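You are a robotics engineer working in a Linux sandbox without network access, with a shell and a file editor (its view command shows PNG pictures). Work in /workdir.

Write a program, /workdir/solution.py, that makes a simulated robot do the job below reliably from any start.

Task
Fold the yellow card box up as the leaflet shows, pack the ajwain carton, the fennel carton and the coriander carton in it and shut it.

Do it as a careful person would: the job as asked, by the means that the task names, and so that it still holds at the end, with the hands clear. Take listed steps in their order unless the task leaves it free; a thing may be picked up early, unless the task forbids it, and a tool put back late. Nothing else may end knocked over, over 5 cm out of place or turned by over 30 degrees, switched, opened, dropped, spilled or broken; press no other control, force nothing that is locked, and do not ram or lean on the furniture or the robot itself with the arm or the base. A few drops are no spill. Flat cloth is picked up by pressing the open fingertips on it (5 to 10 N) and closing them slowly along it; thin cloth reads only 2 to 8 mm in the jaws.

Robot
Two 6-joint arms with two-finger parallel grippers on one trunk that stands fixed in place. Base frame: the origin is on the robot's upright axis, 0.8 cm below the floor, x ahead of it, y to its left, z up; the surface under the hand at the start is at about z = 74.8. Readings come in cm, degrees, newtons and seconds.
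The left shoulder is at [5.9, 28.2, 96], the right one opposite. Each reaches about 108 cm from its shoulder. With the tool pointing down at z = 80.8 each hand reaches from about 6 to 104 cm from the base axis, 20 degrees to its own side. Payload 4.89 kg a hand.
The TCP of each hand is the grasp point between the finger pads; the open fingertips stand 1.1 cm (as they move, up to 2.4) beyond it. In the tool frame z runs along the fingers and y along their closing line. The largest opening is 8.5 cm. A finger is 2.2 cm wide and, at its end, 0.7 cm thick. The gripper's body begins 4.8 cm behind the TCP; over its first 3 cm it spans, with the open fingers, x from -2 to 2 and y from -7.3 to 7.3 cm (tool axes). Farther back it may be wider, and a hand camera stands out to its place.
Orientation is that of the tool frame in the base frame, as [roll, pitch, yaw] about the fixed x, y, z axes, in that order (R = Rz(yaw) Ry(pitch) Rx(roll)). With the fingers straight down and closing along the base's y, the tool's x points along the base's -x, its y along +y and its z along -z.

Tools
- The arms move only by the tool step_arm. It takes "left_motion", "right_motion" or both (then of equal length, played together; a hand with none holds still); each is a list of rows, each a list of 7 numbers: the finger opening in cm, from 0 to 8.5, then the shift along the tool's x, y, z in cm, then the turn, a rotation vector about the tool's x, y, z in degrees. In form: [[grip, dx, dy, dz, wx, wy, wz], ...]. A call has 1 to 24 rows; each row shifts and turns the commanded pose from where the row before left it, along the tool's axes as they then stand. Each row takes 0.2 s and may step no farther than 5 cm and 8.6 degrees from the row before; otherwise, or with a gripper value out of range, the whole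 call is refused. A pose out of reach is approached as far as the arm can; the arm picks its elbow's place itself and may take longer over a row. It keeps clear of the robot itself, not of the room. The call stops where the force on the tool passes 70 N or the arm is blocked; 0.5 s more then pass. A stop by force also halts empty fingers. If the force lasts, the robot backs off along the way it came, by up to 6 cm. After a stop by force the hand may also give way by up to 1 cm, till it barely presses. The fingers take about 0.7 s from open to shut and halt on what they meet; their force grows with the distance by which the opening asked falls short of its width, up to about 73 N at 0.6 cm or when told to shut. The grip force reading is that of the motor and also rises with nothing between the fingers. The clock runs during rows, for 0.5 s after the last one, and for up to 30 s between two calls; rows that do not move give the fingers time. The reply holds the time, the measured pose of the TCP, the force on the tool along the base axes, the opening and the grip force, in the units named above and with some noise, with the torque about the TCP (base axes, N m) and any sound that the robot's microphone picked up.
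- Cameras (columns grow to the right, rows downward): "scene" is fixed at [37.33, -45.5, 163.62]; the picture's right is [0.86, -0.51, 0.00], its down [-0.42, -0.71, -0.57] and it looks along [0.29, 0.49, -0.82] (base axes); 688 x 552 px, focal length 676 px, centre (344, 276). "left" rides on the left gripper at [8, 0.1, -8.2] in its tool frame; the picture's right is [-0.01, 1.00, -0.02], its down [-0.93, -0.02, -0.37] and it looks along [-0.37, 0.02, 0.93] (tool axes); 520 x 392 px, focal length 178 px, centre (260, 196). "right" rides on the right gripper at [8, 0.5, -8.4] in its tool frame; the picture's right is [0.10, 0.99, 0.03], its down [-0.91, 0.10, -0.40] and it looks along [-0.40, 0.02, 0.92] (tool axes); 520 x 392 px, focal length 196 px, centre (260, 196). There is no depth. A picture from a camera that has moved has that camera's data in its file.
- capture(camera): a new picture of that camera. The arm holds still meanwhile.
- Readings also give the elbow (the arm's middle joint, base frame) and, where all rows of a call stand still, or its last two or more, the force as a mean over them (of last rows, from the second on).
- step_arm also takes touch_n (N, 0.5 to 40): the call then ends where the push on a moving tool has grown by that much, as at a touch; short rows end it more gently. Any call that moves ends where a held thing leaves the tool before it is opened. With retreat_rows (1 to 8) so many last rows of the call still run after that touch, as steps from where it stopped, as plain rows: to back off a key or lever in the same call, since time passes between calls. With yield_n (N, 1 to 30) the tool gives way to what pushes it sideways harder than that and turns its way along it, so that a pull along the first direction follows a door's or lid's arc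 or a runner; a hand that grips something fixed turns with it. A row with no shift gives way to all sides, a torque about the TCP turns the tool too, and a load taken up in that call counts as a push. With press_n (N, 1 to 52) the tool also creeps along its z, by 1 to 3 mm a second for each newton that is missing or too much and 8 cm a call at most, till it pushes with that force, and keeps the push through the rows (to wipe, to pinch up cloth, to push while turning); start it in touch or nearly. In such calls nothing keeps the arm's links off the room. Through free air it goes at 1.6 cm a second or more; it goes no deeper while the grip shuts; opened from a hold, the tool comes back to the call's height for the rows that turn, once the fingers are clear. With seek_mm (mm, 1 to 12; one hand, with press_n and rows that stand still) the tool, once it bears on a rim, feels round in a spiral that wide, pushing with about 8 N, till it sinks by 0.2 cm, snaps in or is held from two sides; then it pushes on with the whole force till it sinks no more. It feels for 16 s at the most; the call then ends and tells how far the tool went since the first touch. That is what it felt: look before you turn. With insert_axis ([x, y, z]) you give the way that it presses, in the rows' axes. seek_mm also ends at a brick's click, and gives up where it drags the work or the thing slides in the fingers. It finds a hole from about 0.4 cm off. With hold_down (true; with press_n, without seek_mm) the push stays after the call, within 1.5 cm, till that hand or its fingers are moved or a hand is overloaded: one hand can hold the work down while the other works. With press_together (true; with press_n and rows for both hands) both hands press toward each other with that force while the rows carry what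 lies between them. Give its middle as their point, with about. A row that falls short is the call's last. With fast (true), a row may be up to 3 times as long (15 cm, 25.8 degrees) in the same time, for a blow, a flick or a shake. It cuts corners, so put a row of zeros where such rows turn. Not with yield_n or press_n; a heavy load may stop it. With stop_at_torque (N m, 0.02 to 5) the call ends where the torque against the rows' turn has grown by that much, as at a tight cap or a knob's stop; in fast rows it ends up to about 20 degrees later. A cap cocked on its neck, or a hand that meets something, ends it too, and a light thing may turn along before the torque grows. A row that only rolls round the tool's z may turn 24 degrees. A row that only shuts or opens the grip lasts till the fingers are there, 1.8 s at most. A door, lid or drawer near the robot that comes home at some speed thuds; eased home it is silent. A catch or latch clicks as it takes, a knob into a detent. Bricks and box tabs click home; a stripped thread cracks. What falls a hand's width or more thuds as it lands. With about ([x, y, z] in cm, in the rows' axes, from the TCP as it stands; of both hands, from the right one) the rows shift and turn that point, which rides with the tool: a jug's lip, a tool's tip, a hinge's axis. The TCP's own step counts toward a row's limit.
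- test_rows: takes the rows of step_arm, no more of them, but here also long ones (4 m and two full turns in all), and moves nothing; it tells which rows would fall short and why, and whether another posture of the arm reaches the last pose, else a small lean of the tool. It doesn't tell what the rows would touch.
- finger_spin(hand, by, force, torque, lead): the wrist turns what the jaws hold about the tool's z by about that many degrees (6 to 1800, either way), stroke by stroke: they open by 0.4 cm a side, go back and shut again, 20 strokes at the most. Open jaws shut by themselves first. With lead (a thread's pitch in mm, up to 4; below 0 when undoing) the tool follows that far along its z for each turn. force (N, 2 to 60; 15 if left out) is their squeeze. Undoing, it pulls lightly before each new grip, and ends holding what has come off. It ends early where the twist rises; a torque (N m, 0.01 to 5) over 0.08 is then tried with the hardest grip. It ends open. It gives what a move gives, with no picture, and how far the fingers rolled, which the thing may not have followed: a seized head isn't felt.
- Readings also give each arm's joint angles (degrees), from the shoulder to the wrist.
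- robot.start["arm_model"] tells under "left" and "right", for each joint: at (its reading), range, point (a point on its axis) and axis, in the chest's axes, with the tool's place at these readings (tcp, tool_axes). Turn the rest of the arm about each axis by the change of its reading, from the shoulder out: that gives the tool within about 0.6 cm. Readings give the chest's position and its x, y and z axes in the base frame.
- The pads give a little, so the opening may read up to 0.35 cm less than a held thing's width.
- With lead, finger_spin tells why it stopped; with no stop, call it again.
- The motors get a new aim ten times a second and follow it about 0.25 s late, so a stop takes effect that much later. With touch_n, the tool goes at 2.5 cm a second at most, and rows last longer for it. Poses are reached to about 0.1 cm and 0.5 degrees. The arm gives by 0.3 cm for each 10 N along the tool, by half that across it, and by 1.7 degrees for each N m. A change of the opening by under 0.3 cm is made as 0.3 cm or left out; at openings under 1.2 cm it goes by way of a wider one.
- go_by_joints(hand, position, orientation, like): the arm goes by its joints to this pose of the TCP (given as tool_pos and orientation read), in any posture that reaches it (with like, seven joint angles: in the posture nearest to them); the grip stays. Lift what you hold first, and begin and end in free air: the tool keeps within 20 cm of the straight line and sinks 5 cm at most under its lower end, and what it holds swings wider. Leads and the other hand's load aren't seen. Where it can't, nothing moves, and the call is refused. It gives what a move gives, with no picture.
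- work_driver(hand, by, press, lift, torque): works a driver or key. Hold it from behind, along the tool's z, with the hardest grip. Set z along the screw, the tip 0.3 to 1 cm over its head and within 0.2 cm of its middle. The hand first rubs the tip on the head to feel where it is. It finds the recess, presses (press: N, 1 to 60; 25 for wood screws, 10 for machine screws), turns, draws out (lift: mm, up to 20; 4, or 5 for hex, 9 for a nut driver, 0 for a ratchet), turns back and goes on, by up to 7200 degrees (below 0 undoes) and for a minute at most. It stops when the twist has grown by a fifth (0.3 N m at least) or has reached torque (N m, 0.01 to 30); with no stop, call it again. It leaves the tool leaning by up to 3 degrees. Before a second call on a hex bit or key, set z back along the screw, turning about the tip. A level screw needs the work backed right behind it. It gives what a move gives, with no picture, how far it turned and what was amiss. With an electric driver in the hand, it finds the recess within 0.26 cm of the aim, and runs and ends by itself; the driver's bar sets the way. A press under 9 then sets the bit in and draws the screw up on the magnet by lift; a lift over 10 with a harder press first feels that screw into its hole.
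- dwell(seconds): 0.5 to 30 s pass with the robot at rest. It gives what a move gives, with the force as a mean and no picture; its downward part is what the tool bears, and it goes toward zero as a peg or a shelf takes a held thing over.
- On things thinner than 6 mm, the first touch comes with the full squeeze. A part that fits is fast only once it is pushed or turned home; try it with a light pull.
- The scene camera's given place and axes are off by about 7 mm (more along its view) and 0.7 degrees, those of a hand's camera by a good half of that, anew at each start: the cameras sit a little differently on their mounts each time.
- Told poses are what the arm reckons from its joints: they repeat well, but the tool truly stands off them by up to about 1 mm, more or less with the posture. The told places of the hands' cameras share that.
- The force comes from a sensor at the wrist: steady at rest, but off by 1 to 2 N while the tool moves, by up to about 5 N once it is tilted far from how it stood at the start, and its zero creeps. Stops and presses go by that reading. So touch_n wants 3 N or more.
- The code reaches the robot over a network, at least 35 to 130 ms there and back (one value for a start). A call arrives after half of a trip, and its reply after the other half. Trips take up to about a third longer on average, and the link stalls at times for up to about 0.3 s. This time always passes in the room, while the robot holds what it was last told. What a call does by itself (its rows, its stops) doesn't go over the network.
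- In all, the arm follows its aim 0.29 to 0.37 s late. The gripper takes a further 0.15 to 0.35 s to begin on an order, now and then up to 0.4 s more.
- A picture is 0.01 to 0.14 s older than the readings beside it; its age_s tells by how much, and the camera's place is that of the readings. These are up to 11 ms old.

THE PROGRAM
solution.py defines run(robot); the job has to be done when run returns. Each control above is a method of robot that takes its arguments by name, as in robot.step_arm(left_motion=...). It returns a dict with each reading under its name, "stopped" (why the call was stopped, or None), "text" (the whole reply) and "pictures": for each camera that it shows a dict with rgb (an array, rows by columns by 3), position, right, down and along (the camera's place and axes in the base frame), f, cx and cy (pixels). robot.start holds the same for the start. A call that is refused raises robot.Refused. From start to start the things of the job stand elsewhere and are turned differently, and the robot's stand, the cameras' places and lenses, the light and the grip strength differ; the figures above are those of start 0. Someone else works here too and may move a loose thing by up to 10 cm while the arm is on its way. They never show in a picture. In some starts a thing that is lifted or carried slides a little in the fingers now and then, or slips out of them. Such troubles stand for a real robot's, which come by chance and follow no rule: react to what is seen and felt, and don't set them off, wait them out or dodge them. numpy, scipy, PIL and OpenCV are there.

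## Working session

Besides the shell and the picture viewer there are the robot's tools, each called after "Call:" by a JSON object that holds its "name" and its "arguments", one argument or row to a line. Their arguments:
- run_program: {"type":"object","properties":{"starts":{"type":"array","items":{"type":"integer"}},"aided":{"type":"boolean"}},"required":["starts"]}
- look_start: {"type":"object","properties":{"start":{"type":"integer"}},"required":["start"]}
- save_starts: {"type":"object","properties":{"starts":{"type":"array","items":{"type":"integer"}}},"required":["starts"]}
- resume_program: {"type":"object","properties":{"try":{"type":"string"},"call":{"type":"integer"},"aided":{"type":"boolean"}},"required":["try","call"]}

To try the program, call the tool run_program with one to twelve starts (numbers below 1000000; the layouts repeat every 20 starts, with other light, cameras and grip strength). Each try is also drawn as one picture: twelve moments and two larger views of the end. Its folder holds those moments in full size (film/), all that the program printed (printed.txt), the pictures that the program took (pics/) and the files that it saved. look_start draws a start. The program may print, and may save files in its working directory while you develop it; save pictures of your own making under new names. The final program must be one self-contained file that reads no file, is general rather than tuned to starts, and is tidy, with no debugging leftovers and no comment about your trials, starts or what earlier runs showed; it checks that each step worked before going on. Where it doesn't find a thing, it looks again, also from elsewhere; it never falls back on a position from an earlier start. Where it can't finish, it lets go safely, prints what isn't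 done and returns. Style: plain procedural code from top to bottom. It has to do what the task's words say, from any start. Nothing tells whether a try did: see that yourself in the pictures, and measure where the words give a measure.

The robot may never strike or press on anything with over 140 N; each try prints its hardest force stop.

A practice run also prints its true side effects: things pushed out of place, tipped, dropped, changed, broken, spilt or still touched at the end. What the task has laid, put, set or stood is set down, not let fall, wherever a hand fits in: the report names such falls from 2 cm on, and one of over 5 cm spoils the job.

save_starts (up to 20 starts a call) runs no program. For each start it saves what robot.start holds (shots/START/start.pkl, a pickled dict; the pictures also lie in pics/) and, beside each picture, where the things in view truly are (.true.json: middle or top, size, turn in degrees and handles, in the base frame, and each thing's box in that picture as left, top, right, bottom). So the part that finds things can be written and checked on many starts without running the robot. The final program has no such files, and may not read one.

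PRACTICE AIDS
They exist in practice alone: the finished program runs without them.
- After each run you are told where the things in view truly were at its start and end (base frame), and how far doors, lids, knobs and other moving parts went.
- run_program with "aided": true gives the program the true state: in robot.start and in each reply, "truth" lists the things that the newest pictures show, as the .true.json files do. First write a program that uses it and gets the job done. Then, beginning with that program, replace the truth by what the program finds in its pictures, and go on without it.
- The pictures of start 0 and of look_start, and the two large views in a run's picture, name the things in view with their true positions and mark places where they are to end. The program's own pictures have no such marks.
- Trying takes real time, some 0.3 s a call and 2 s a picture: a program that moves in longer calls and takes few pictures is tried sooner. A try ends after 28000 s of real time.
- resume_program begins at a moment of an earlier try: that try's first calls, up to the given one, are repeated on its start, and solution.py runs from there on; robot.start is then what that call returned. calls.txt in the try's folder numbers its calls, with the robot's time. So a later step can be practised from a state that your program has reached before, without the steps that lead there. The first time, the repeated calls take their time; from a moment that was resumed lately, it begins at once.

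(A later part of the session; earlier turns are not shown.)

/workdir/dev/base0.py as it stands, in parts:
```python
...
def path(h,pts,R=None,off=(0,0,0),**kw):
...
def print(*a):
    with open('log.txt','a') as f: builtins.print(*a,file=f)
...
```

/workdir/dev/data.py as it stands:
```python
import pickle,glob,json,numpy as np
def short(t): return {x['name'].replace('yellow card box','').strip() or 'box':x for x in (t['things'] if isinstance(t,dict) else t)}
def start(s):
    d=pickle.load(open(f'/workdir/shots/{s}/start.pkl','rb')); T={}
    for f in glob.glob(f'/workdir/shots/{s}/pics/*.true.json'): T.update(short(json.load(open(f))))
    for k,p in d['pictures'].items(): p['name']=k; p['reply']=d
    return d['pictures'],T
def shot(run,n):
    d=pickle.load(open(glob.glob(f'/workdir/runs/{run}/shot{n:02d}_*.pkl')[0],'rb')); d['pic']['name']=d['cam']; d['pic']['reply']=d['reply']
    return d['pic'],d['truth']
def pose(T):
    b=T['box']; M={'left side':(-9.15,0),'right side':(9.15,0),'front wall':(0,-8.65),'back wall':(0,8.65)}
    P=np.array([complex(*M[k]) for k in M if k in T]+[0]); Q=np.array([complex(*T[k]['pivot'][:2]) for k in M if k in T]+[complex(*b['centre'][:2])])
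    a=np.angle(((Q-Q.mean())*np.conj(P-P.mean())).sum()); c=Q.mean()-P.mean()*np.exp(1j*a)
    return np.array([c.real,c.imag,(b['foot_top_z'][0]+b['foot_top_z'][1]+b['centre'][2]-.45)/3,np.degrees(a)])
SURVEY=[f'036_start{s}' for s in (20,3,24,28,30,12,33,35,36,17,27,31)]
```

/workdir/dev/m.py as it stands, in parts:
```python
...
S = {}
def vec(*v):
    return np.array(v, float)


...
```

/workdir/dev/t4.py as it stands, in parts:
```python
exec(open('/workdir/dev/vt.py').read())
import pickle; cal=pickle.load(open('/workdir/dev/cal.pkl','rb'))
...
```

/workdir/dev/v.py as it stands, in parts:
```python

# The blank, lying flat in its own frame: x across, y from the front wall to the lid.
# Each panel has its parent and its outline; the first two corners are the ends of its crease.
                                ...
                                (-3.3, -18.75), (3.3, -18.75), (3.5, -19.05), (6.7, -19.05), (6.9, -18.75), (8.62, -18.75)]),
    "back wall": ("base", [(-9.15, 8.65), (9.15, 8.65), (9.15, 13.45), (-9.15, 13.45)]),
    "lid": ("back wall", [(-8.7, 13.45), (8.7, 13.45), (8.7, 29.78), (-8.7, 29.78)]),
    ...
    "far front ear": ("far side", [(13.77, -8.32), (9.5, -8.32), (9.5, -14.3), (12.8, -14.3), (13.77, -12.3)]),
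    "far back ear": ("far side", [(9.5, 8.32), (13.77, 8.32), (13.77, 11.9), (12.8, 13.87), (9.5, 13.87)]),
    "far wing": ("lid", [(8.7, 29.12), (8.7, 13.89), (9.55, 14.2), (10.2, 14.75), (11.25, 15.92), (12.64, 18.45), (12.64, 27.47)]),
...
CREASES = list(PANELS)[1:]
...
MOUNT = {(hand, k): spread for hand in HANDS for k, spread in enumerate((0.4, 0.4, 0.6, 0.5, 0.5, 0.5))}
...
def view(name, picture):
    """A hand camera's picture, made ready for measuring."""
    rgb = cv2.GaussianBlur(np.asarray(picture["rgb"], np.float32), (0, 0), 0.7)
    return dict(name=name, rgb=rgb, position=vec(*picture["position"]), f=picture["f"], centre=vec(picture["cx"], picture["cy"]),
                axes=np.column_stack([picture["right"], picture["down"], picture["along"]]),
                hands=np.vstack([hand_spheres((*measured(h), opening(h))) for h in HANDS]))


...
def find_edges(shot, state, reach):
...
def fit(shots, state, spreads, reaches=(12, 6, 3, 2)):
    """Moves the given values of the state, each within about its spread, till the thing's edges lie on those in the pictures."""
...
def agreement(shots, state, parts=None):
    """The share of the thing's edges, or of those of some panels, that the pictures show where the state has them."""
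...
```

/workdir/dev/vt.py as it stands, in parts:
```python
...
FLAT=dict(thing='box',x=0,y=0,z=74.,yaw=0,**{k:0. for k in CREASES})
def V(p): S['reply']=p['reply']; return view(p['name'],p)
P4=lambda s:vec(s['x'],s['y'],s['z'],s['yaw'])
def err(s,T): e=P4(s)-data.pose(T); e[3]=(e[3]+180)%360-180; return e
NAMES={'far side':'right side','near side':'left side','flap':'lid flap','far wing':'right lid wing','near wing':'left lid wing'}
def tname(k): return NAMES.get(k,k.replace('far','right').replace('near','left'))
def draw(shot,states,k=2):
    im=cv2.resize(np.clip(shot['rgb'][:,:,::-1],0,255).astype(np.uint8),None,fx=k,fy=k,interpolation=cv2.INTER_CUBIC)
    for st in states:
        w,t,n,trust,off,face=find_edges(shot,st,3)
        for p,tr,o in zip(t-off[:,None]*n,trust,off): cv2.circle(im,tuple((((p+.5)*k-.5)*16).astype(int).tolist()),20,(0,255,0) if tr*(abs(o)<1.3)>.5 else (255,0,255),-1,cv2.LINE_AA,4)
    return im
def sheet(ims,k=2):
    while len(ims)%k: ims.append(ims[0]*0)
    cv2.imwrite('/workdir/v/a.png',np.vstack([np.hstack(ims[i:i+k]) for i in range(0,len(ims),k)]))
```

```bash
cd /workdir && cat > dev/t5.py <<'EOF'
exec(open('/workdir/dev/vt.py').read())
import glob,pickle,os
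L=[]
for d in sorted(glob.glob('/workdir/runs/0[0-3]*_start0')):
  r=d.split('/')[-1]
  if int(r[:3])>34: continue
  A=[data.shot(r,n+1) for n in range(len(glob.glob(d+'/shot*.pkl')))]
  for n,(p,T) in enumerate(A):
    if p['name']=='scene' or 'box' not in T or T['box']['tilt']: continue
    x,y,z,yaw=data.pose(T); U={}
    for q,TT in sorted(A,key=lambda a:-abs(a[0]['reply']['time']-p['reply']['time'])): U|=TT
    st=dict(FLAT,x=x,y=y,z=74.78,yaw=yaw,**{k:U[tname(k)]['now'] if tname(k) in U else 85*('ear' in k and int(r[:3])>10) for k in CREASES})
    L.append((r[:3],n+1,V(p),st))
print(len(L))
for it in range(4):
    for r,n,sh,st in L[::2]:
        s=fit([sh],st,{k:v*.25/(1+2*it) for k,v in MOUNT.items() if k[0]==sh['name']},(8//(it+1)+1,))
        S['mount'].update({k:s[k] for k in MOUNT if k in s})
    print(vec(*S['mount'].values()))
pickle.dump((S['mount'],L),open('/workdir/dev/folded.pkl','wb'))
for i,(r,n,sh,st) in enumerate(L): print(i,r,n,sh['name'][0],f'{agreement([sh],st):.2f}',end=' | ')
ims=[]
for i in range(0,len(L),len(L)//12)[:12]:
    im=draw(L[i][2],[L[i][3]],1); cv2.putText(im,str(i),(5,25),0,.8,(0,0,255),2); ims.append(im)
sheet(ims,4)
EOF
time python3 dev/t5.py
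```

```text
162
[-0.28  0.31 -0.36 -0.28 -0.24  0.02  0.02 -0.25 -1.01 -0.06 -0.25  0.11]
[-0.25  0.33 -0.36 -0.31 -0.25 -0.01  0.04 -0.27 -1.   -0.08 -0.3   0.09]
[-0.24  0.34 -0.36 -0.33 -0.26 -0.01  0.04 -0.28 -0.97 -0.08 -0.32  0.07]
[-0.24  0.35 -0.36 -0.33 -0.26 -0.02  0.05 -0.28 -0.96 -0.08 -0.32  0.07]
0 007 1 r 0.75 | 1 007 2 r 0.70 | 2 007 3 r 0.83 | 3 007 4 l 0.77 | 4 007 6 r 0.74 | 5 007 7 l 0.74 | 6 008 1 r 0.75 | 7 008 2 r 0.80 | 8 008 3 r 0.77 | 9 008 4 l 0.80 | 10 008 6 r 0.77 | 11 008 7 l 0.74 | 12 009 1 r 0.62 | 13 009 2 r 0.61 | 14 009 3 r 0.52 | 15 009 4 l 0.78 | 16 009 6 r 0.53 | 17 009 7 l 0.64 | 18 010 1 r 0.42 | 19 010 2 l 0.67 | 20 011 1 r 0.68 | 21 011 2 l 0.64 | 22 011 4 r 0.66 | 23 011 5 l 0.66 | 24 012 1 l 0.59 | 25 012 2 l 0.61 | 26 012 3 r 0.50 | 27 012 4 l 0.70 | 28 012 5 r 0.33 | 29 012 6 l 0.60 | 30 012 7 r 0.54 | 31 013 1 r 0.44 | 32 013 2 r 0.51 | 33 013 3 r 0.42 | 34 013 4 r 0.41 | 35 013 5 l 0.62 | 36 013 6 r 0.65 | 37 014 1 r 0.26 | 38 014 2 r 0.45 | 39 014 3 r 0.36 | 40 014 4 r 0.38 | 41 014 5 l 0.61 | 42 014 6 r 0.58 | 43 015 1 r 0.45 | 44 015 2 l 0.42 | 45 015 3 r 0.44 | 46 015 4 l 0.61 | 47 015 5 r 0.59 | 48 015 6 l 0.59 | 49 015 7 l 0.57 | 50 015 8 l 0.53 | 51 015 9 r 0.59 | 52 016 1 r 0.52 | 53 016 2 l 0.62 | 54 016 3 r 0.52 | 55 016 4 l 0.66 | 56 016 5 r 0.65 | 57 016 6 l 0.51 | 58 016 7 l 0.57 | 59 016 8 l 0.69 | 60 016 9 r 0.60 | 61 017 1 l 0.59 | 62 017 2 r 0.58 | 63 017 3 l 0.72 | 64 017 4 r 0.63 | 65 018 1 l 0.60 | 66 018 2 r 0.55 | 67 018 3 l 0.57 | 68 018 4 r 0.63 | 69 019 1 l 0.84 | 70 019 2 r 0.71 | 71 019 4 l 0.51 | 72 019 5 r 0.71 | 73 019 7 l 0.65 | 74 019 8 r 0.74 | 75 020 1 l 0.85 | 76 020 2 r 0.33 | 77 020 4 l 0.56 | 78 020 5 r 0.31 | 79 020 7 l 0.63 | 80 020 8 r 0.34 | 81 021 2 r 0.68 | 82 021 3 l 0.74 | 83 021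 4 l 0.57 | 84 021 5 l 0.92 | 85 021 7 r 0.53 | 86 021 8 l 0.87 | 87 022 2 l 0.75 | 88 022 4 r 0.51 | 89 022 5 l 0.71 | 90 022 7 r 0.49 | 91 023 1 r 0.62 | 92 023 3 l 0.29 | 93 023 6 r 0.82 | 94 023 7 l 0.66 | 95 023 9 r 0.56 | 96 024 1 l 0.32 | 97 024 2 r 0.44 | 98 024 3 l 0.61 | 99 024 5 r 0.53 | 100 024 7 r 0.49 | 101 024 8 l 0.78 | 102 024 10 r 0.45 | 103 025 2 l 0.34 | 104 025 3 r 0.24 | 105 026 1 r 0.46 | 106 026 2 r 0.43 | 107 026 4 r 0.46 | 108 026 5 l 0.79 | 109 026 7 r 0.43 | 110 027 5 l 0.10 | 111 027 6 r 0.40 | 112 028 4 r 0.35 | 113 028 6 r 0.30 | 114 028 7 l 0.65 | 115 028 9 l 0.63 | 116 028 10 l 0.70 | 117 028 11 l 0.35 | 118 029 2 l 0.56 | 119 029 3 r 0.34 | 120 030 2 l 0.57 | 121 030 3 r 0.24 | 122 031 1 l 0.55 | 123 031 2 r 0.29 | 124 031 3 r 0.35 | 125 031 5 l 0.56 | 126 031 6 l 0.58 | 127 031 7 r 0.17 | 128 031 10 l 0.70 | 129 031 11 l 0.58 | 130 031 12 l 0.41 | 131 031 13 l 0.37 | 132 031 15 l 0.64 | 133 031 16 r 0.41 | 134 031 17 r 0.47 | 135 031 19 r 0.52 | 136 031 20 l 0.75 | 137 031 22 r 0.35 | 138 032 1 r 0.54 | 139 032 4 r 0.55 | 140 032 5 l 0.73 | 141 032 7 r 0.50 | 142 032 9 r 0.35 | 143 032 10 r 0.22 | 144 032 11 r 0.35 | 145 032 12 l 0.81 | 146 032 13 r 0.61 | 147 033 1 r 0.58 | 148 033 4 r 0.50 | 149 033 5 l 0.62 | 150 033 7 r 0.46 | 151 033 9 r 0.25 | 152 033 10 r 0.23 | 153 033 11 r 0.24 | 154 033 12 l 0.76 | 155 033 13 r 0.49 | 156 034 2 r 0.63 | 157 034 3 r 0.48 | 158 034 4 r 0.57 | 159 034 5 r 0.56 | 160 034 6 l 0.59 | 161 034 7 r 0.49 | 
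real	0m5.233s
user	0m4.266s
sys	0m1.094s
```

View /workdir/v/a.png

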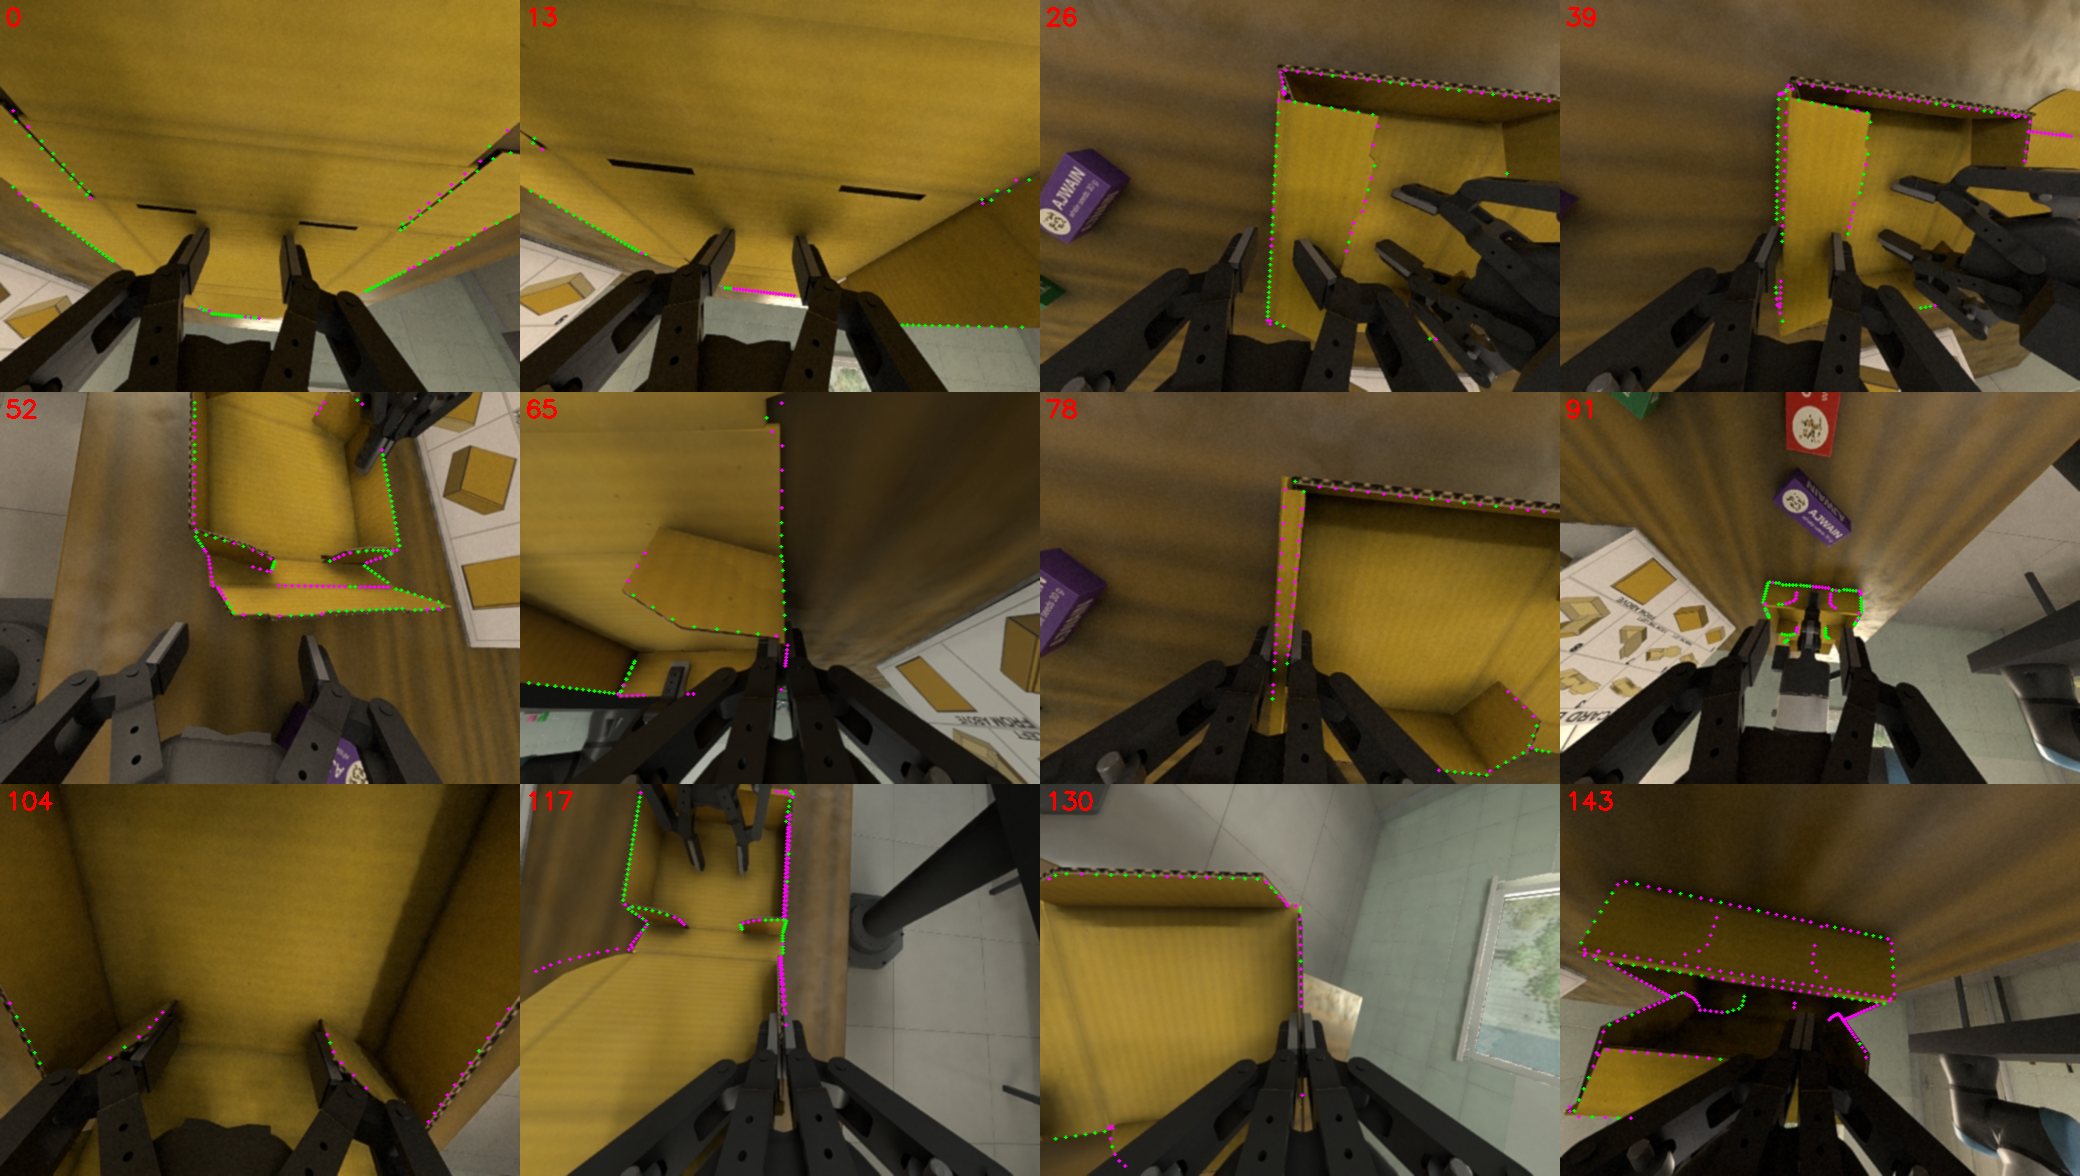

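```bash
cd /workdir && cat > dev/t6.py <<'EOF'
exec(open('/workdir/dev/vt.py').read())
import pickle
S['mount'],L=pickle.load(open('/workdir/dev/folded.pkl','rb'))
rng=np.random.default_rng(0); ims=[]
def evidence(shots,state):
    t=0
    for shot in shots:
        w,tg,n,trust,off,face=find_edges(shot,state,3); t+=(trust*np.exp(-(off/2)**2)-.3).sum()
    return t
def scan(shots,state,k):
    A=np.arange(0,121,4); return A[np.argmax([evidence(shots,{**state,k:a}) for a in A])]
for i,(r,n,sh,st) in enumerate(L):
    if sh['position'][2]-st['z']<16 or sh['axes'][2,2]>-.75: continue
    g={**st,'x':st['x']+rng.normal()*.7,'y':st['y']+rng.normal()*.7,'yaw':st['yaw']+rng.normal()*3,**{k:st[k]+rng.normal()*5 for k in CREASES if st[k]>3}}
    t=time.time(); s=fit([sh],g,dict(x=2,y=2,yaw=6)|{k:6 for k in CREASES if st[k]>3},(16,10,6,3,2)); t=time.time()-t
    K=[k for k in ('near side','far side','near back ear','far back ear','front wall','back wall','near wing','flap') if st[k]>3]
    print(i,r,n,sh['name'][0],round(sh['position'][2]-st['z']),(P4(s)-P4(st))[[0,1,3]],f'{agreement([sh],s):.2f} {t:.2f}s',*[f"{''.join(w[0] for w in k.split())}{st[k]:.0f}/{s[k]:.0f}/{scan([sh],s,k)}" for k in K])
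    im=draw(sh,[s],1); cv2.putText(im,str(i),(5,25),0,.8,(0,0,255),2); ims.append((abs(P4(s)-P4(st))[:2].max(),im))
sheet([im for e,im in sorted(ims,key=lambda a:-a[0])[:8]],4)
EOF
python3 dev/t6.py
```

```text
3 007 4 l 18 [ 0.02  0.06 -0.21] 0.70 0.04s
5 007 7 l 17 [0.09 0.07 0.43] 0.72 0.03s
9 008 4 l 19 [0.1  0.05 0.44] 0.75 0.03s
11 008 7 l 17 [0.08 0.02 0.35] 0.71 0.03s
15 009 4 l 19 [ 0.02  0.01 -0.2 ] 0.65 0.04s ns69/69/0 fs69/69/68
17 009 7 l 17 [-0.12  0.05  0.12] 0.77 0.04s ns42/45/8 fs78/74/24
19 010 2 l 20 [0.13 0.11 0.02] 0.73 0.04s ns78/77/76 fs77/79/80 nbe69/68/72 fbe70/68/72
20 011 1 r 19 [-0.06 -0.    0.07] 0.77 0.04s ns78/78/80 fs76/76/76 nbe69/69/0 fbe70/71/112 nw85/89/0
22 011 4 r 18 [-0.11 -0.43  0.04] 0.34 0.05s ns77/89/92 fs76/76/76 nbe69/71/48 fbe70/80/112 fw37/41/40 nw85/79/0
26 012 3 r 16 [-0.05 -0.2   0.14] 0.62 0.05s ns74/73/92 fs75/69/80 nbe69/68/68 fbe70/67/100 fw96/98/100 nw85/87/0
30 012 7 r 19 [-0.16 -0.    0.08] 0.68 0.05s ns76/77/76 fs76/75/76 nbe69/64/68 fbe70/67/104 fw53/56/56 nw85/90/4
36 013 6 r 22 [-0.22 -0.09  0.11] 0.65 0.05s ns80/82/96 fs80/76/80 nbe69/78/68 fbe70/73/108 fw54/55/56 nw85/84/12
42 014 6 r 20 [0.21 0.09 0.24] 0.43 0.05s ns80/82/76 fs80/77/84 nbe69/69/60 fbe70/63/96 fw52/49/48 nw85/80/0
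43 015 1 r 16 [-0.21  0.25 -0.08] 0.76 0.05s ns72/73/72 fs89/88/88 nbe69/65/0 fbe70/69/0 fw30/33/32 nw85/92/0
45 015 3 r 17 [-0.32 -0.09  0.32] 0.57 0.05s ns91/84/92 fs90/88/88 nbe69/66/0 fbe70/65/68 fw80/81/80 nw85/80/0
52 016 1 r 17 [-0.13 -0.06  0.02] 0.48 0.05s ns73/61/72 fs90/90/92 nbe69/71/0 fbe70/75/68 fw44/46/44 nw85/87/0
54 016 3 r 17 [-0.39  0.06  0.09] 0.73 0.05s ns90/94/120 fs90/87/88 nbe69/67/56 fbe70/68/68 fw90/91/92 nw85/85/0
60 016 9 r 20 [ 0.    0.11 -0.06] 0.61 0.05s ns80/84/80 fs90/90/92 nbe69/67/68 fbe70/67/68 fw49/48/48 nw85/78/0
64 017 4 r 19 [0.1  0.08 0.16] 0.64 0.05s ns80/78/80 fs90/92/92 nbe69/60/68 fbe70/67/64 fw50/48/48 nw85/84/0
68 018 4 r 20 [-0.12  0.02 -0.12] 0.50 0.05s ns89/88/88 fs90/88/88 nbe69/64/72 fbe70/69/68 fw90/88/88 nw85/90/0
69 019 1 l 21 [0.03 0.04 0.16] 0.83 0.05s ns89/82/88 fs90/92/92 nbe69/73/68 fbe70/69/68 fw90/83/0
71 019 4 l 34 [-0.18 -0.04 -0.29] 0.63 0.05s ns89/92/112 fs89/87/88 nbe69/66/28 fbe70/65/64 fw90/87/88
73 019 7 l 37 [0.08 0.15 0.12] 0.75 0.05s ns89/87/92 fs89/90/92 nbe69/67/68 fbe70/69/68 fw90/79/84
75 020 1 l 22 [-0.06  0.06 -0.12] 0.85 0.05s ns89/95/92 fs90/90/88 nbe69/73/72 fbe70/68/68 fw90/84/0
77 020 4 l 33 [0.12 0.27 0.07] 0.51 0.05s ns89/85/84 fs89/90/88 nbe69/71/68 fbe70/72/68 fw90/86/88
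79 020 7 l 36 [-0.01  0.14  0.27] 0.72 0.05s ns89/88/116 fs89/89/88 nbe69/62/68 fbe70/74/76 fw90/102/84
82 021 3 l 26 [ 0.07  0.1  -0.07] 0.60 0.05s ns89/84/88 fs90/90/0 nbe69/71/72 fbe70/66/0 fw89/85/100
83 021 4 l 19 [0.15 0.05 0.36] 0.95 0.06s ns89/83/0 fs90/85/0 nbe69/72/0 fbe70/73/0 fw89/75/0 nw70/69/116
84 021 5 l 20 [0.05 0.03 0.19] 0.87 0.06s ns89/90/88 fs90/96/16 nbe69/68/56 fbe70/72/20 fw89/91/0 nw70/70/72
86 021 8 l 24 [0.01 0.08 0.02] 0.90 0.06s ns89/92/112 fs90/91/88 nbe69/66/76 fbe70/68/76 fw89/87/0 nw70/70/72 f75/80/84
103 025 2 l 30 [ 0.03 -0.11 -0.24] 0.31 0.06s ns92/92/116 fs91/94/120 nbe122/128/36 fbe127/128/16 fw89/91/0 bw48/46/112 nw70/68/68 f48/41/48
116 028 10 l 23 [ 0.01 -0.29  0.29] 0.73 0.06s ns90/89/88 fs90/92/92 nbe85/82/84 fbe85/79/80 fw89/91/96 bw32/31/32 nw48/53/52
117 028 11 l 25 [-0.27 -0.03  0.82] 0.33 0.05s ns90/91/96 fs90/87/88 nbe84/81/80 fbe84/81/84 fw89/91/92 bw32/42/24 nw96/100/108
118 029 2 l 28 [ 0.12  0.2  -0.05] 0.75 0.05s ns90/88/88 fs89/91/92 nbe85/81/84 fbe85/90/92 fw89/96/76 bw36/36/36 nw85/82/80
120 030 2 l 27 [ 0.04  0.2  -0.25] 0.72 0.05s ns90/90/92 fs89/89/88 nbe85/92/88 fbe85/83/92 fw89/86/32 bw36/36/36 nw85/78/80
125 031 5 l 38 [-0.06 -0.02  0.33] 0.56 0.06s ns90/91/92 fs90/95/88 nbe86/86/92 fbe86/92/92 fw90/89/88 bw37/37/36 nw80/79/76
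129 031 11 l 27 [-0.39 -0.06 -0.31] 0.44 0.06s ns90/100/104 fs90/86/88 nbe86/80/96 fbe86/89/88 fw89/92/92 bw36/42/36 nw80/79/96 f48/47/20
132 031 15 l 31 [-0.43 -0.09  0.29] 0.54 0.06s ns90/95/100 fs90/85/84 nbe86/90/84 fbe86/87/88 fw89/85/0 bw37/38/36 nw80/88/88 f79/85/84
```

View /workdir/v/a.png

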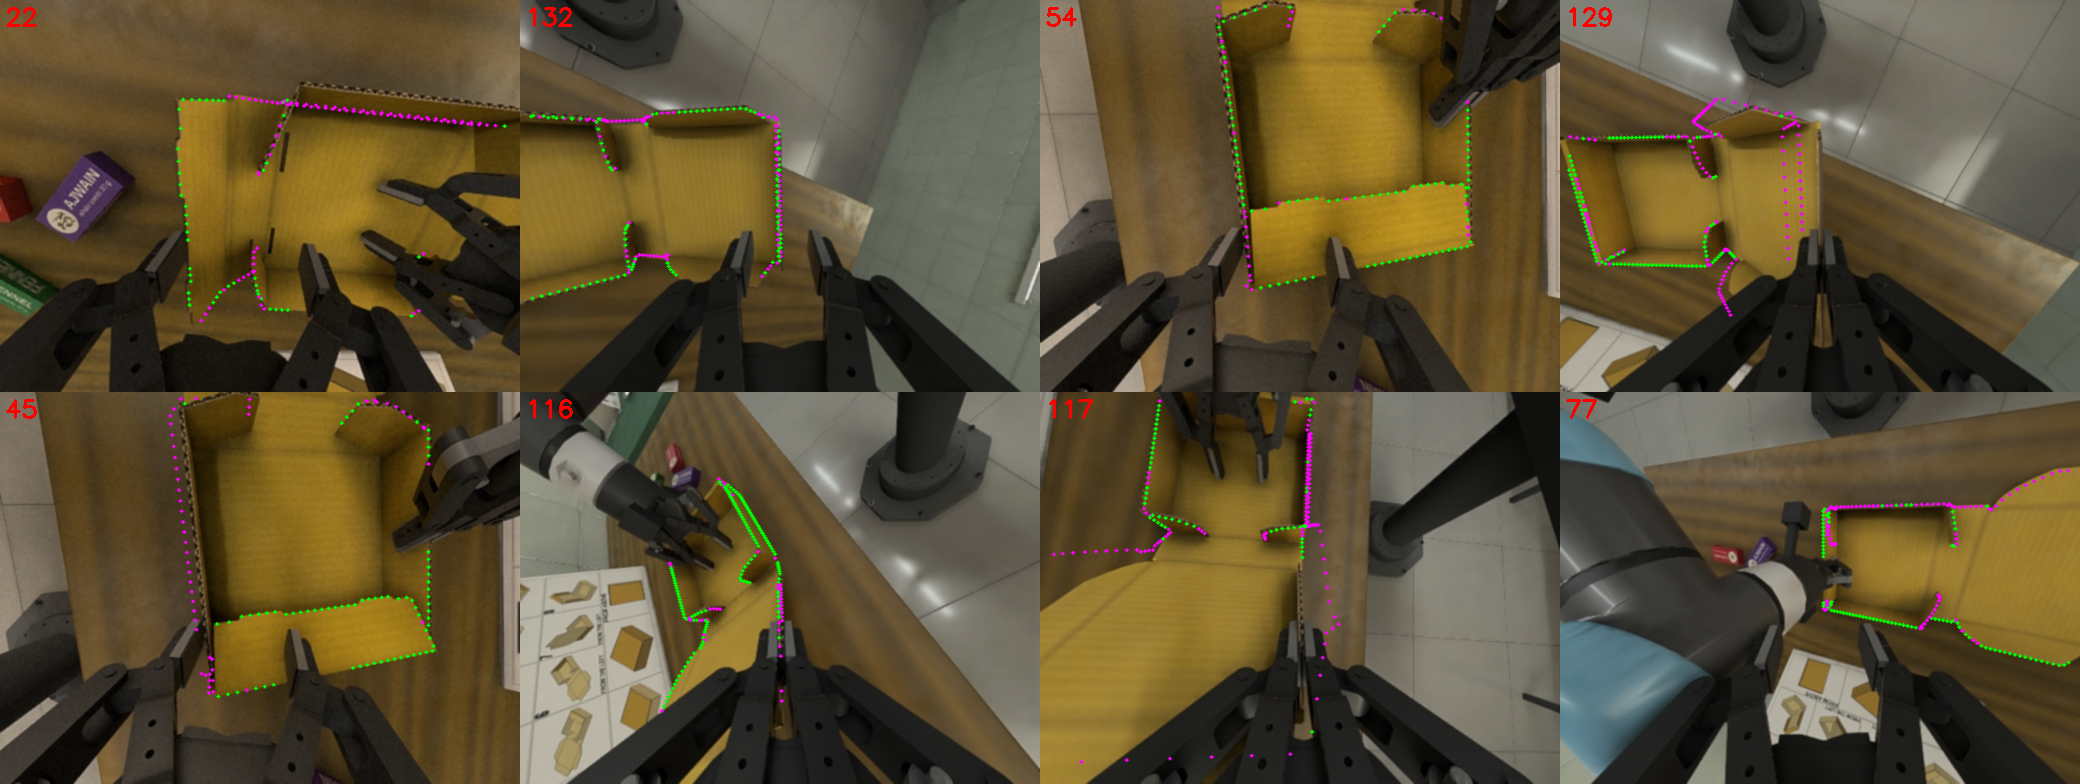

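```bash
cd /workdir
for d in runs/037*; do echo $d; grep carton $d/log.txt | cut -c1-150; done; grep -h "^up" runs/036*/log.txt | cut -c1-200; python3 - <<'EOF'
import sys; sys.path.insert(0,'dev'); import data
p,T=data.shot('036_start20',8); print({k:v for k,v in p['reply'].items() if k not in('arm_model',)})
EOF
```

```text
runs/037_start12
fennel carton 4.3 0:-0.02/0 0.05:-0.02/4 0.1:0.01/7 0.15:0.01/9 0.2:0.07/41 0.3:0.01/18 0.4:0.07/28 0.5:0.07/46 0.7:0.10/56
ajwain carton 4.3 0:-0.05/0 0.05:-0.02/3 0.1:-0.02/6 0.15:0.01/9 0.2:0.01/12 0.3:0.01/16 0.4:0.07/28 0.5:0.07/40 0.7:0.13/57
coriander carton 4.3 0:-0.02/1 0.05:-0.02/0 0.1:-0.02/5 0.15:0.01/8 0.2:-0.86/2 0.3:0.01/22 0.4:0.07/28 0.5:0.07/42 0.7:0.13/52
runs/037_start20
fennel carton 3.8 0:-0.05/0 0.05:0.06/1 0.1:0.06/1 0.15:0.06/4 0.2:0.09/7 0.3:0.09/14 0.4:0.13/27 0.5:0.16/32 0.7:0.37/38
ajwain carton 3.8 0:-0.05/0 0.05:-0.01/0 0.1:0.06/2 0.15:0.09/6 0.2:0.09/8 0.3:0.09/14 0.4:0.13/26 0.5:0.23/29 0.7:0.37/33
coriander carton 3.8 0:-0.05/0 0.05:0.06/2 0.1:0.06/2 0.15:0.06/5 0.2:0.09/8 0.3:0.09/14 0.4:0.13/30 0.5:0.16/35 0.7:0.34/39
runs/037_start31
fennel carton 3.8 0:-0.04/0 0.05:0.04/2 0.1:0.04/2 0.15:0.09/3 0.2:0.12/4 0.3:0.33/0 0.4:0.44/0 0.5:0.52/0 0.7:0.76/0
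ajwain carton 3.8 0:-0.04/0 0.05:0.04/2 0.1:0.04/1 0.15:0.09/3 0.2:0.12/4 0.3:0.36/5
coriander carton 3.8 0:-0.01/1 0.05:-0.01/0 0.1:0.04/2 0.15:0.09/4 0.2:0.15/4 0.3:0.41/5
runs/037_start33
fennel carton 4.1 0:-0.01/0 0.05:0.02/2 0.1:0.02/1 0.15:0.05/5 0.2:0.22/0 0.3:0.29/0 0.4:0.43/0 0.5:0.53/0 0.7:0.56/7
ajwain carton 4.1 0:-0.01/0 0.05:0.02/1 0.1:0.05/5 0.15:0.05/7 0.2:0.05/9 0.3:0.09/14 0.4:0.43/0 0.5:0.50/0 0.7:0.70/0
coriander carton 4.1 0:0.02/0 0.05:0.02/0 0.1:0.02/4 0.15:0.05/7 0.2:0.09/0 0.3:0.29/0 0.4:0.39/1 0.5:0.50/0 0.7:0.70/1
runs/037_start41
fennel carton 4.1 0:-0.02/0 0.05:0.03/3 0.1:0.03/4 0.15:0.03/5 0.2:0.03/13 0.3:0.03/17 0.4:0.03/26 0.5:0.03/29 0.7:0.05/48
ajwain carton 4.1 0:-0.02/0 0.05:-0.02/3 0.1:-0.02/4 0.15:0.03/5 0.2:0.03/8 0.3:0.03/17 0.4:0.03/26 0.5:0.03/28 0.7:0.05/44
coriander carton 4.1 0:-0.02/0 0.05:-0.02/2 0.1:-0.02/4 0.15:-0.02/5 0.2:0.03/12 0.3:0.03/18 0.4:0.03/22 0.5:0.03/28 0.7:0.05/47
runs/037_start53
fennel carton 4.1 0:-0.03/0 0.05:0.02/2 0.1:0.02/4 0.15:0.02/5 0.2:0.02/5 0.3:0.05/9 0.4:0.05/15 0.5:0.10/21 0.7:0.10/32
ajwain carton 4.1 0:-0.03/0 0.05:0.02/3 0.1:0.02/1 0.15:0.02/4 0.2:0.02/5 0.3:0.05/10 0.4:0.05/15 0.5:0.10/22 0.7:0.10/32
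coriander carton 4.1 0:-0.03/0 0.05:0.02/3 0.1:0.02/1 0.15:0.02/4 0.2:0.02/4 0.3:0.05/10 0.4:0.05/15 0.5:0.10/21 0.7:0.10/32
runs/037_start66
fennel carton 3.9 0:-0.03/1 0.05:-0.03/3 0.1:0.01/6 0.15:0.14/44 0.2:0.14/0 0.3:0.27/0 0.4:0.33/0 0.5:0.41/2 0.7:0.46/22
ajwain carton 3.9 0:-0.03/1 0.05:-0.03/4 0.1:-0.03/7 0.15:0.54/39
coriander carton 3.9 0:-0.03/0 0.05:-0.03/4 0.1:0.01/6 0.15:0.31/57 0.2:0.23/0 0.3:0.27/0 0.4:0.41/0 0.5:0.46/4 0.7:0.50/19
runs/037_start87
fennel carton 4.3 0:-0.02/0 0.05:0.01/2 0.1:0.01/3 0.15:0.01/3 0.2:0.01/6 0.3:0.01/5 0.4:0.01/8 0.5:0.01/12 0.7:0.06/17
ajwain carton 4.3 0:-0.02/0 0.05:0.01/1 0.1:0.01/3 0.15:0.01/3 0.2:0.01/6 0.3:0.01/6 0.4:0.01/8 0.5:0.01/12 0.7:0.06/17
coriander carton 4.3 0:-0.02/0 0.05:0.01/2 0.1:0.01/3 0.15:0.01/2 0.2:0.01/6 0.3:0.01/6 0.4:0.01/9 0.5:0.06/12 0.7:0.06/17
up 4.23 45.5 [ 0.22  0.89 -0.05] {'name': 'ajwain carton', 'centre': [50.8, -30.4, 79.1], 'size': [10.3, 4.3, 2.1], 'yaw': -144.0, 'tilt': 0, 'foot_top_z': [78.0, 80.1]}
up 3.84 20.7 [ 0.05 -0.48 -0.58] {'name': 'ajwain carton', 'centre': [61.3, -45.4, 78.8], 'size': [9.3, 3.9, 2.2], 'yaw': 78.0, 'tilt': 0, 'foot_top_z': [77.7, 79.9]}
up 3.53 14.8 [ 0.03  0.61 -0.57] {'name': 'ajwain carton', 'centre': [63.7, -15.2, 80.0], 'size': [8.9, 3.8, 2.2], 'yaw': 126.0, 'tilt': 0, 'foot_top_z': [79.0, 81.1]}
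up 3.81 8.6 [ 0.2   0.05 -0.89] {'name': 'ajwain carton', 'centre': [53.2, -6.6, 79.8], 'size': [9.1, 3.8, 2.3], 'yaw': 34.0, 'tilt': 0, 'foot_top_z': [78.6, 81.0]}
up 4.03 14.5 [ 0.03 -0.26 -0.58] {'name': 'ajwain carton', 'centre': [50.0, -15.7, 79.9], 'size': [10.2, 4.3, 2.1], 'yaw': -168.0, 'tilt': 0, 'foot_top_z': [78.8, 80.9]}
up 3.73 8.4 [-0.44  0.38 -0.34] {'name': 'ajwain carton', 'centre': [72.4, -4.1, 78.9], 'size': [8.9, 3.7, 2.4], 'yaw': 128.0, 'tilt': 0, 'foot_top_z': [77.8, 80.1]}
up 3.8 0.1 [-1.12  0.17 -0.32] {'name': 'ajwain carton', 'centre': [56.8, -19.3, 75.8], 'size': [9.5, 4.0, 2.4], 'yaw': 78.0, 'tilt': 0, 'foot_top_z': [74.7, 77.0]}
up 4.03 4.5 [ 0.09  0.47 -0.66] {'name': 'fennel carton', 'centre': [72.4, -0.8, 79.6], 'size': [9.6, 4.1, 2.1], 'yaw': -70.0, 'tilt': 0, 'foot_top_z': [78.5, 80.7]}
up 3.36 4.9 [ 0.   -0.76 -0.21] {'name': 'ajwain carton', 'centre': [77.2, -26.3, 80.1], 'size': [9.1, 3.8, 2.3], 'yaw': 26.0, 'tilt': 0, 'foot_top_z': [78.9, 81.2]}
up 3.6 0.1 [ 0.33  0.22 -0.6 ] {'name': 'fennel carton', 'centre': [62.5, -10.0, 75.3], 'size': [9.7, 4.1, 2.3], 'yaw': 26.0, 'tilt': 0, 'foot_top_z': [74.1, 76.4]}
up 3.89 5.1 [ 0.58  0.28 -0.55] {'name': 'fennel carton', 'centre': [73.6, -11.0, 80.0], 'size': [9.4, 3.9, 2.2], 'yaw': -6.0, 'tilt': 0, 'foot_top_z': [78.9, 81.1]}
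up 3.49 14.1 [ 0.64 -0.26 -0.31] {'name': 'ajwain carton', 'centre': [65.8, 4.2, 78.9], 'size': [9.1, 3.8, 2.1], 'yaw': -170.0, 'tilt': 0, 'foot_top_z': [77.9, 79.9]}
{'stopped': None, 'text': "time: 21.7\nleft_tool_pos: [56.0, 32.09, 104.79]\nleft_orientation: [-180.0, 0.2, 109.9]\nleft_ft_force: [0.0, -0.1, 0.3]\nleft_ft_torque: [0.0, -0.02, 0.01]\nleft_opening: 8.5\nleft_finger_force: 0.0\nleft_joint angles: [-4.1, 1.5, 0.0, 102.5, 104.0, 89.8, -74.2]\nleft_elbow: [7.2, 41.39, 138.5]\nright_tool_pos: [63.64, -15.19, 82.08]\nright_orientation: [179.9, -0.1, 125.9]\nright_ft_force: [0.0, 0.6, -0.4]\nright_ft_torque: [-0.1, -0.02, 0.0]\nright_opening: 3.53\nright_finger_force: 15.1\nright_joint angles: [12.7, 32.0, 0.0, 99.0, 131.1, 89.8, 66.8]\nright_elbow: [27.8, -36.39, 132.0]\nright joints allow a turn about the tool's z of: [100.0, -240.0]\nchest position: [-0.02, -0.01, 96.0]\nchest axes: [[1.0, 0.0, 0.0001], [0.0, 1.0, 0.0], [-0.0001, 0.0, 1.0]]", 'time': 21.7, 'left_tool_pos': [56.0, 32.09, 104.79], 'left_orientation': [-180.0, 0.2, 109.9], 'left_ft_force': [0.0, -0.1, 0.3], 'left_ft_torque': [0.0, -0.02, 0.01], 'left_opening': 8.5, 'left_finger_force': 0.0, 'left_joint angles': [-4.1, 1.5, 0.0, 102.5, 104.0, 89.8, -74.2], 'left_elbow': [7.2, 41.39, 138.5], 'right_tool_pos': [63.64, -15.19, 82.08], 'right_orientation': [179.9, -0.1, 125.9], 'right_ft_force': [0.0, 0.6, -0.4], 'right_ft_torque': [-0.1, -0.02, 0.0], 'right_opening': 3.53, 'right_finger_force': 15.1, 'right_joint angles': [12.7, 32.0, 0.0, 99.0, 131.1, 89.8, 66.8], 'right_elbow': [27.8, -36.39, 132.0], "right joints allow a turn about the tool's z of": [100.0, -240.0], 'chest position': [-0.02, -0.01, 96.0], 'chest axes': [[1.0, 0.0, 0.0001], [0.0, 1.0, 0.0], [-0.0001, 0.0, 1.0]]}
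```

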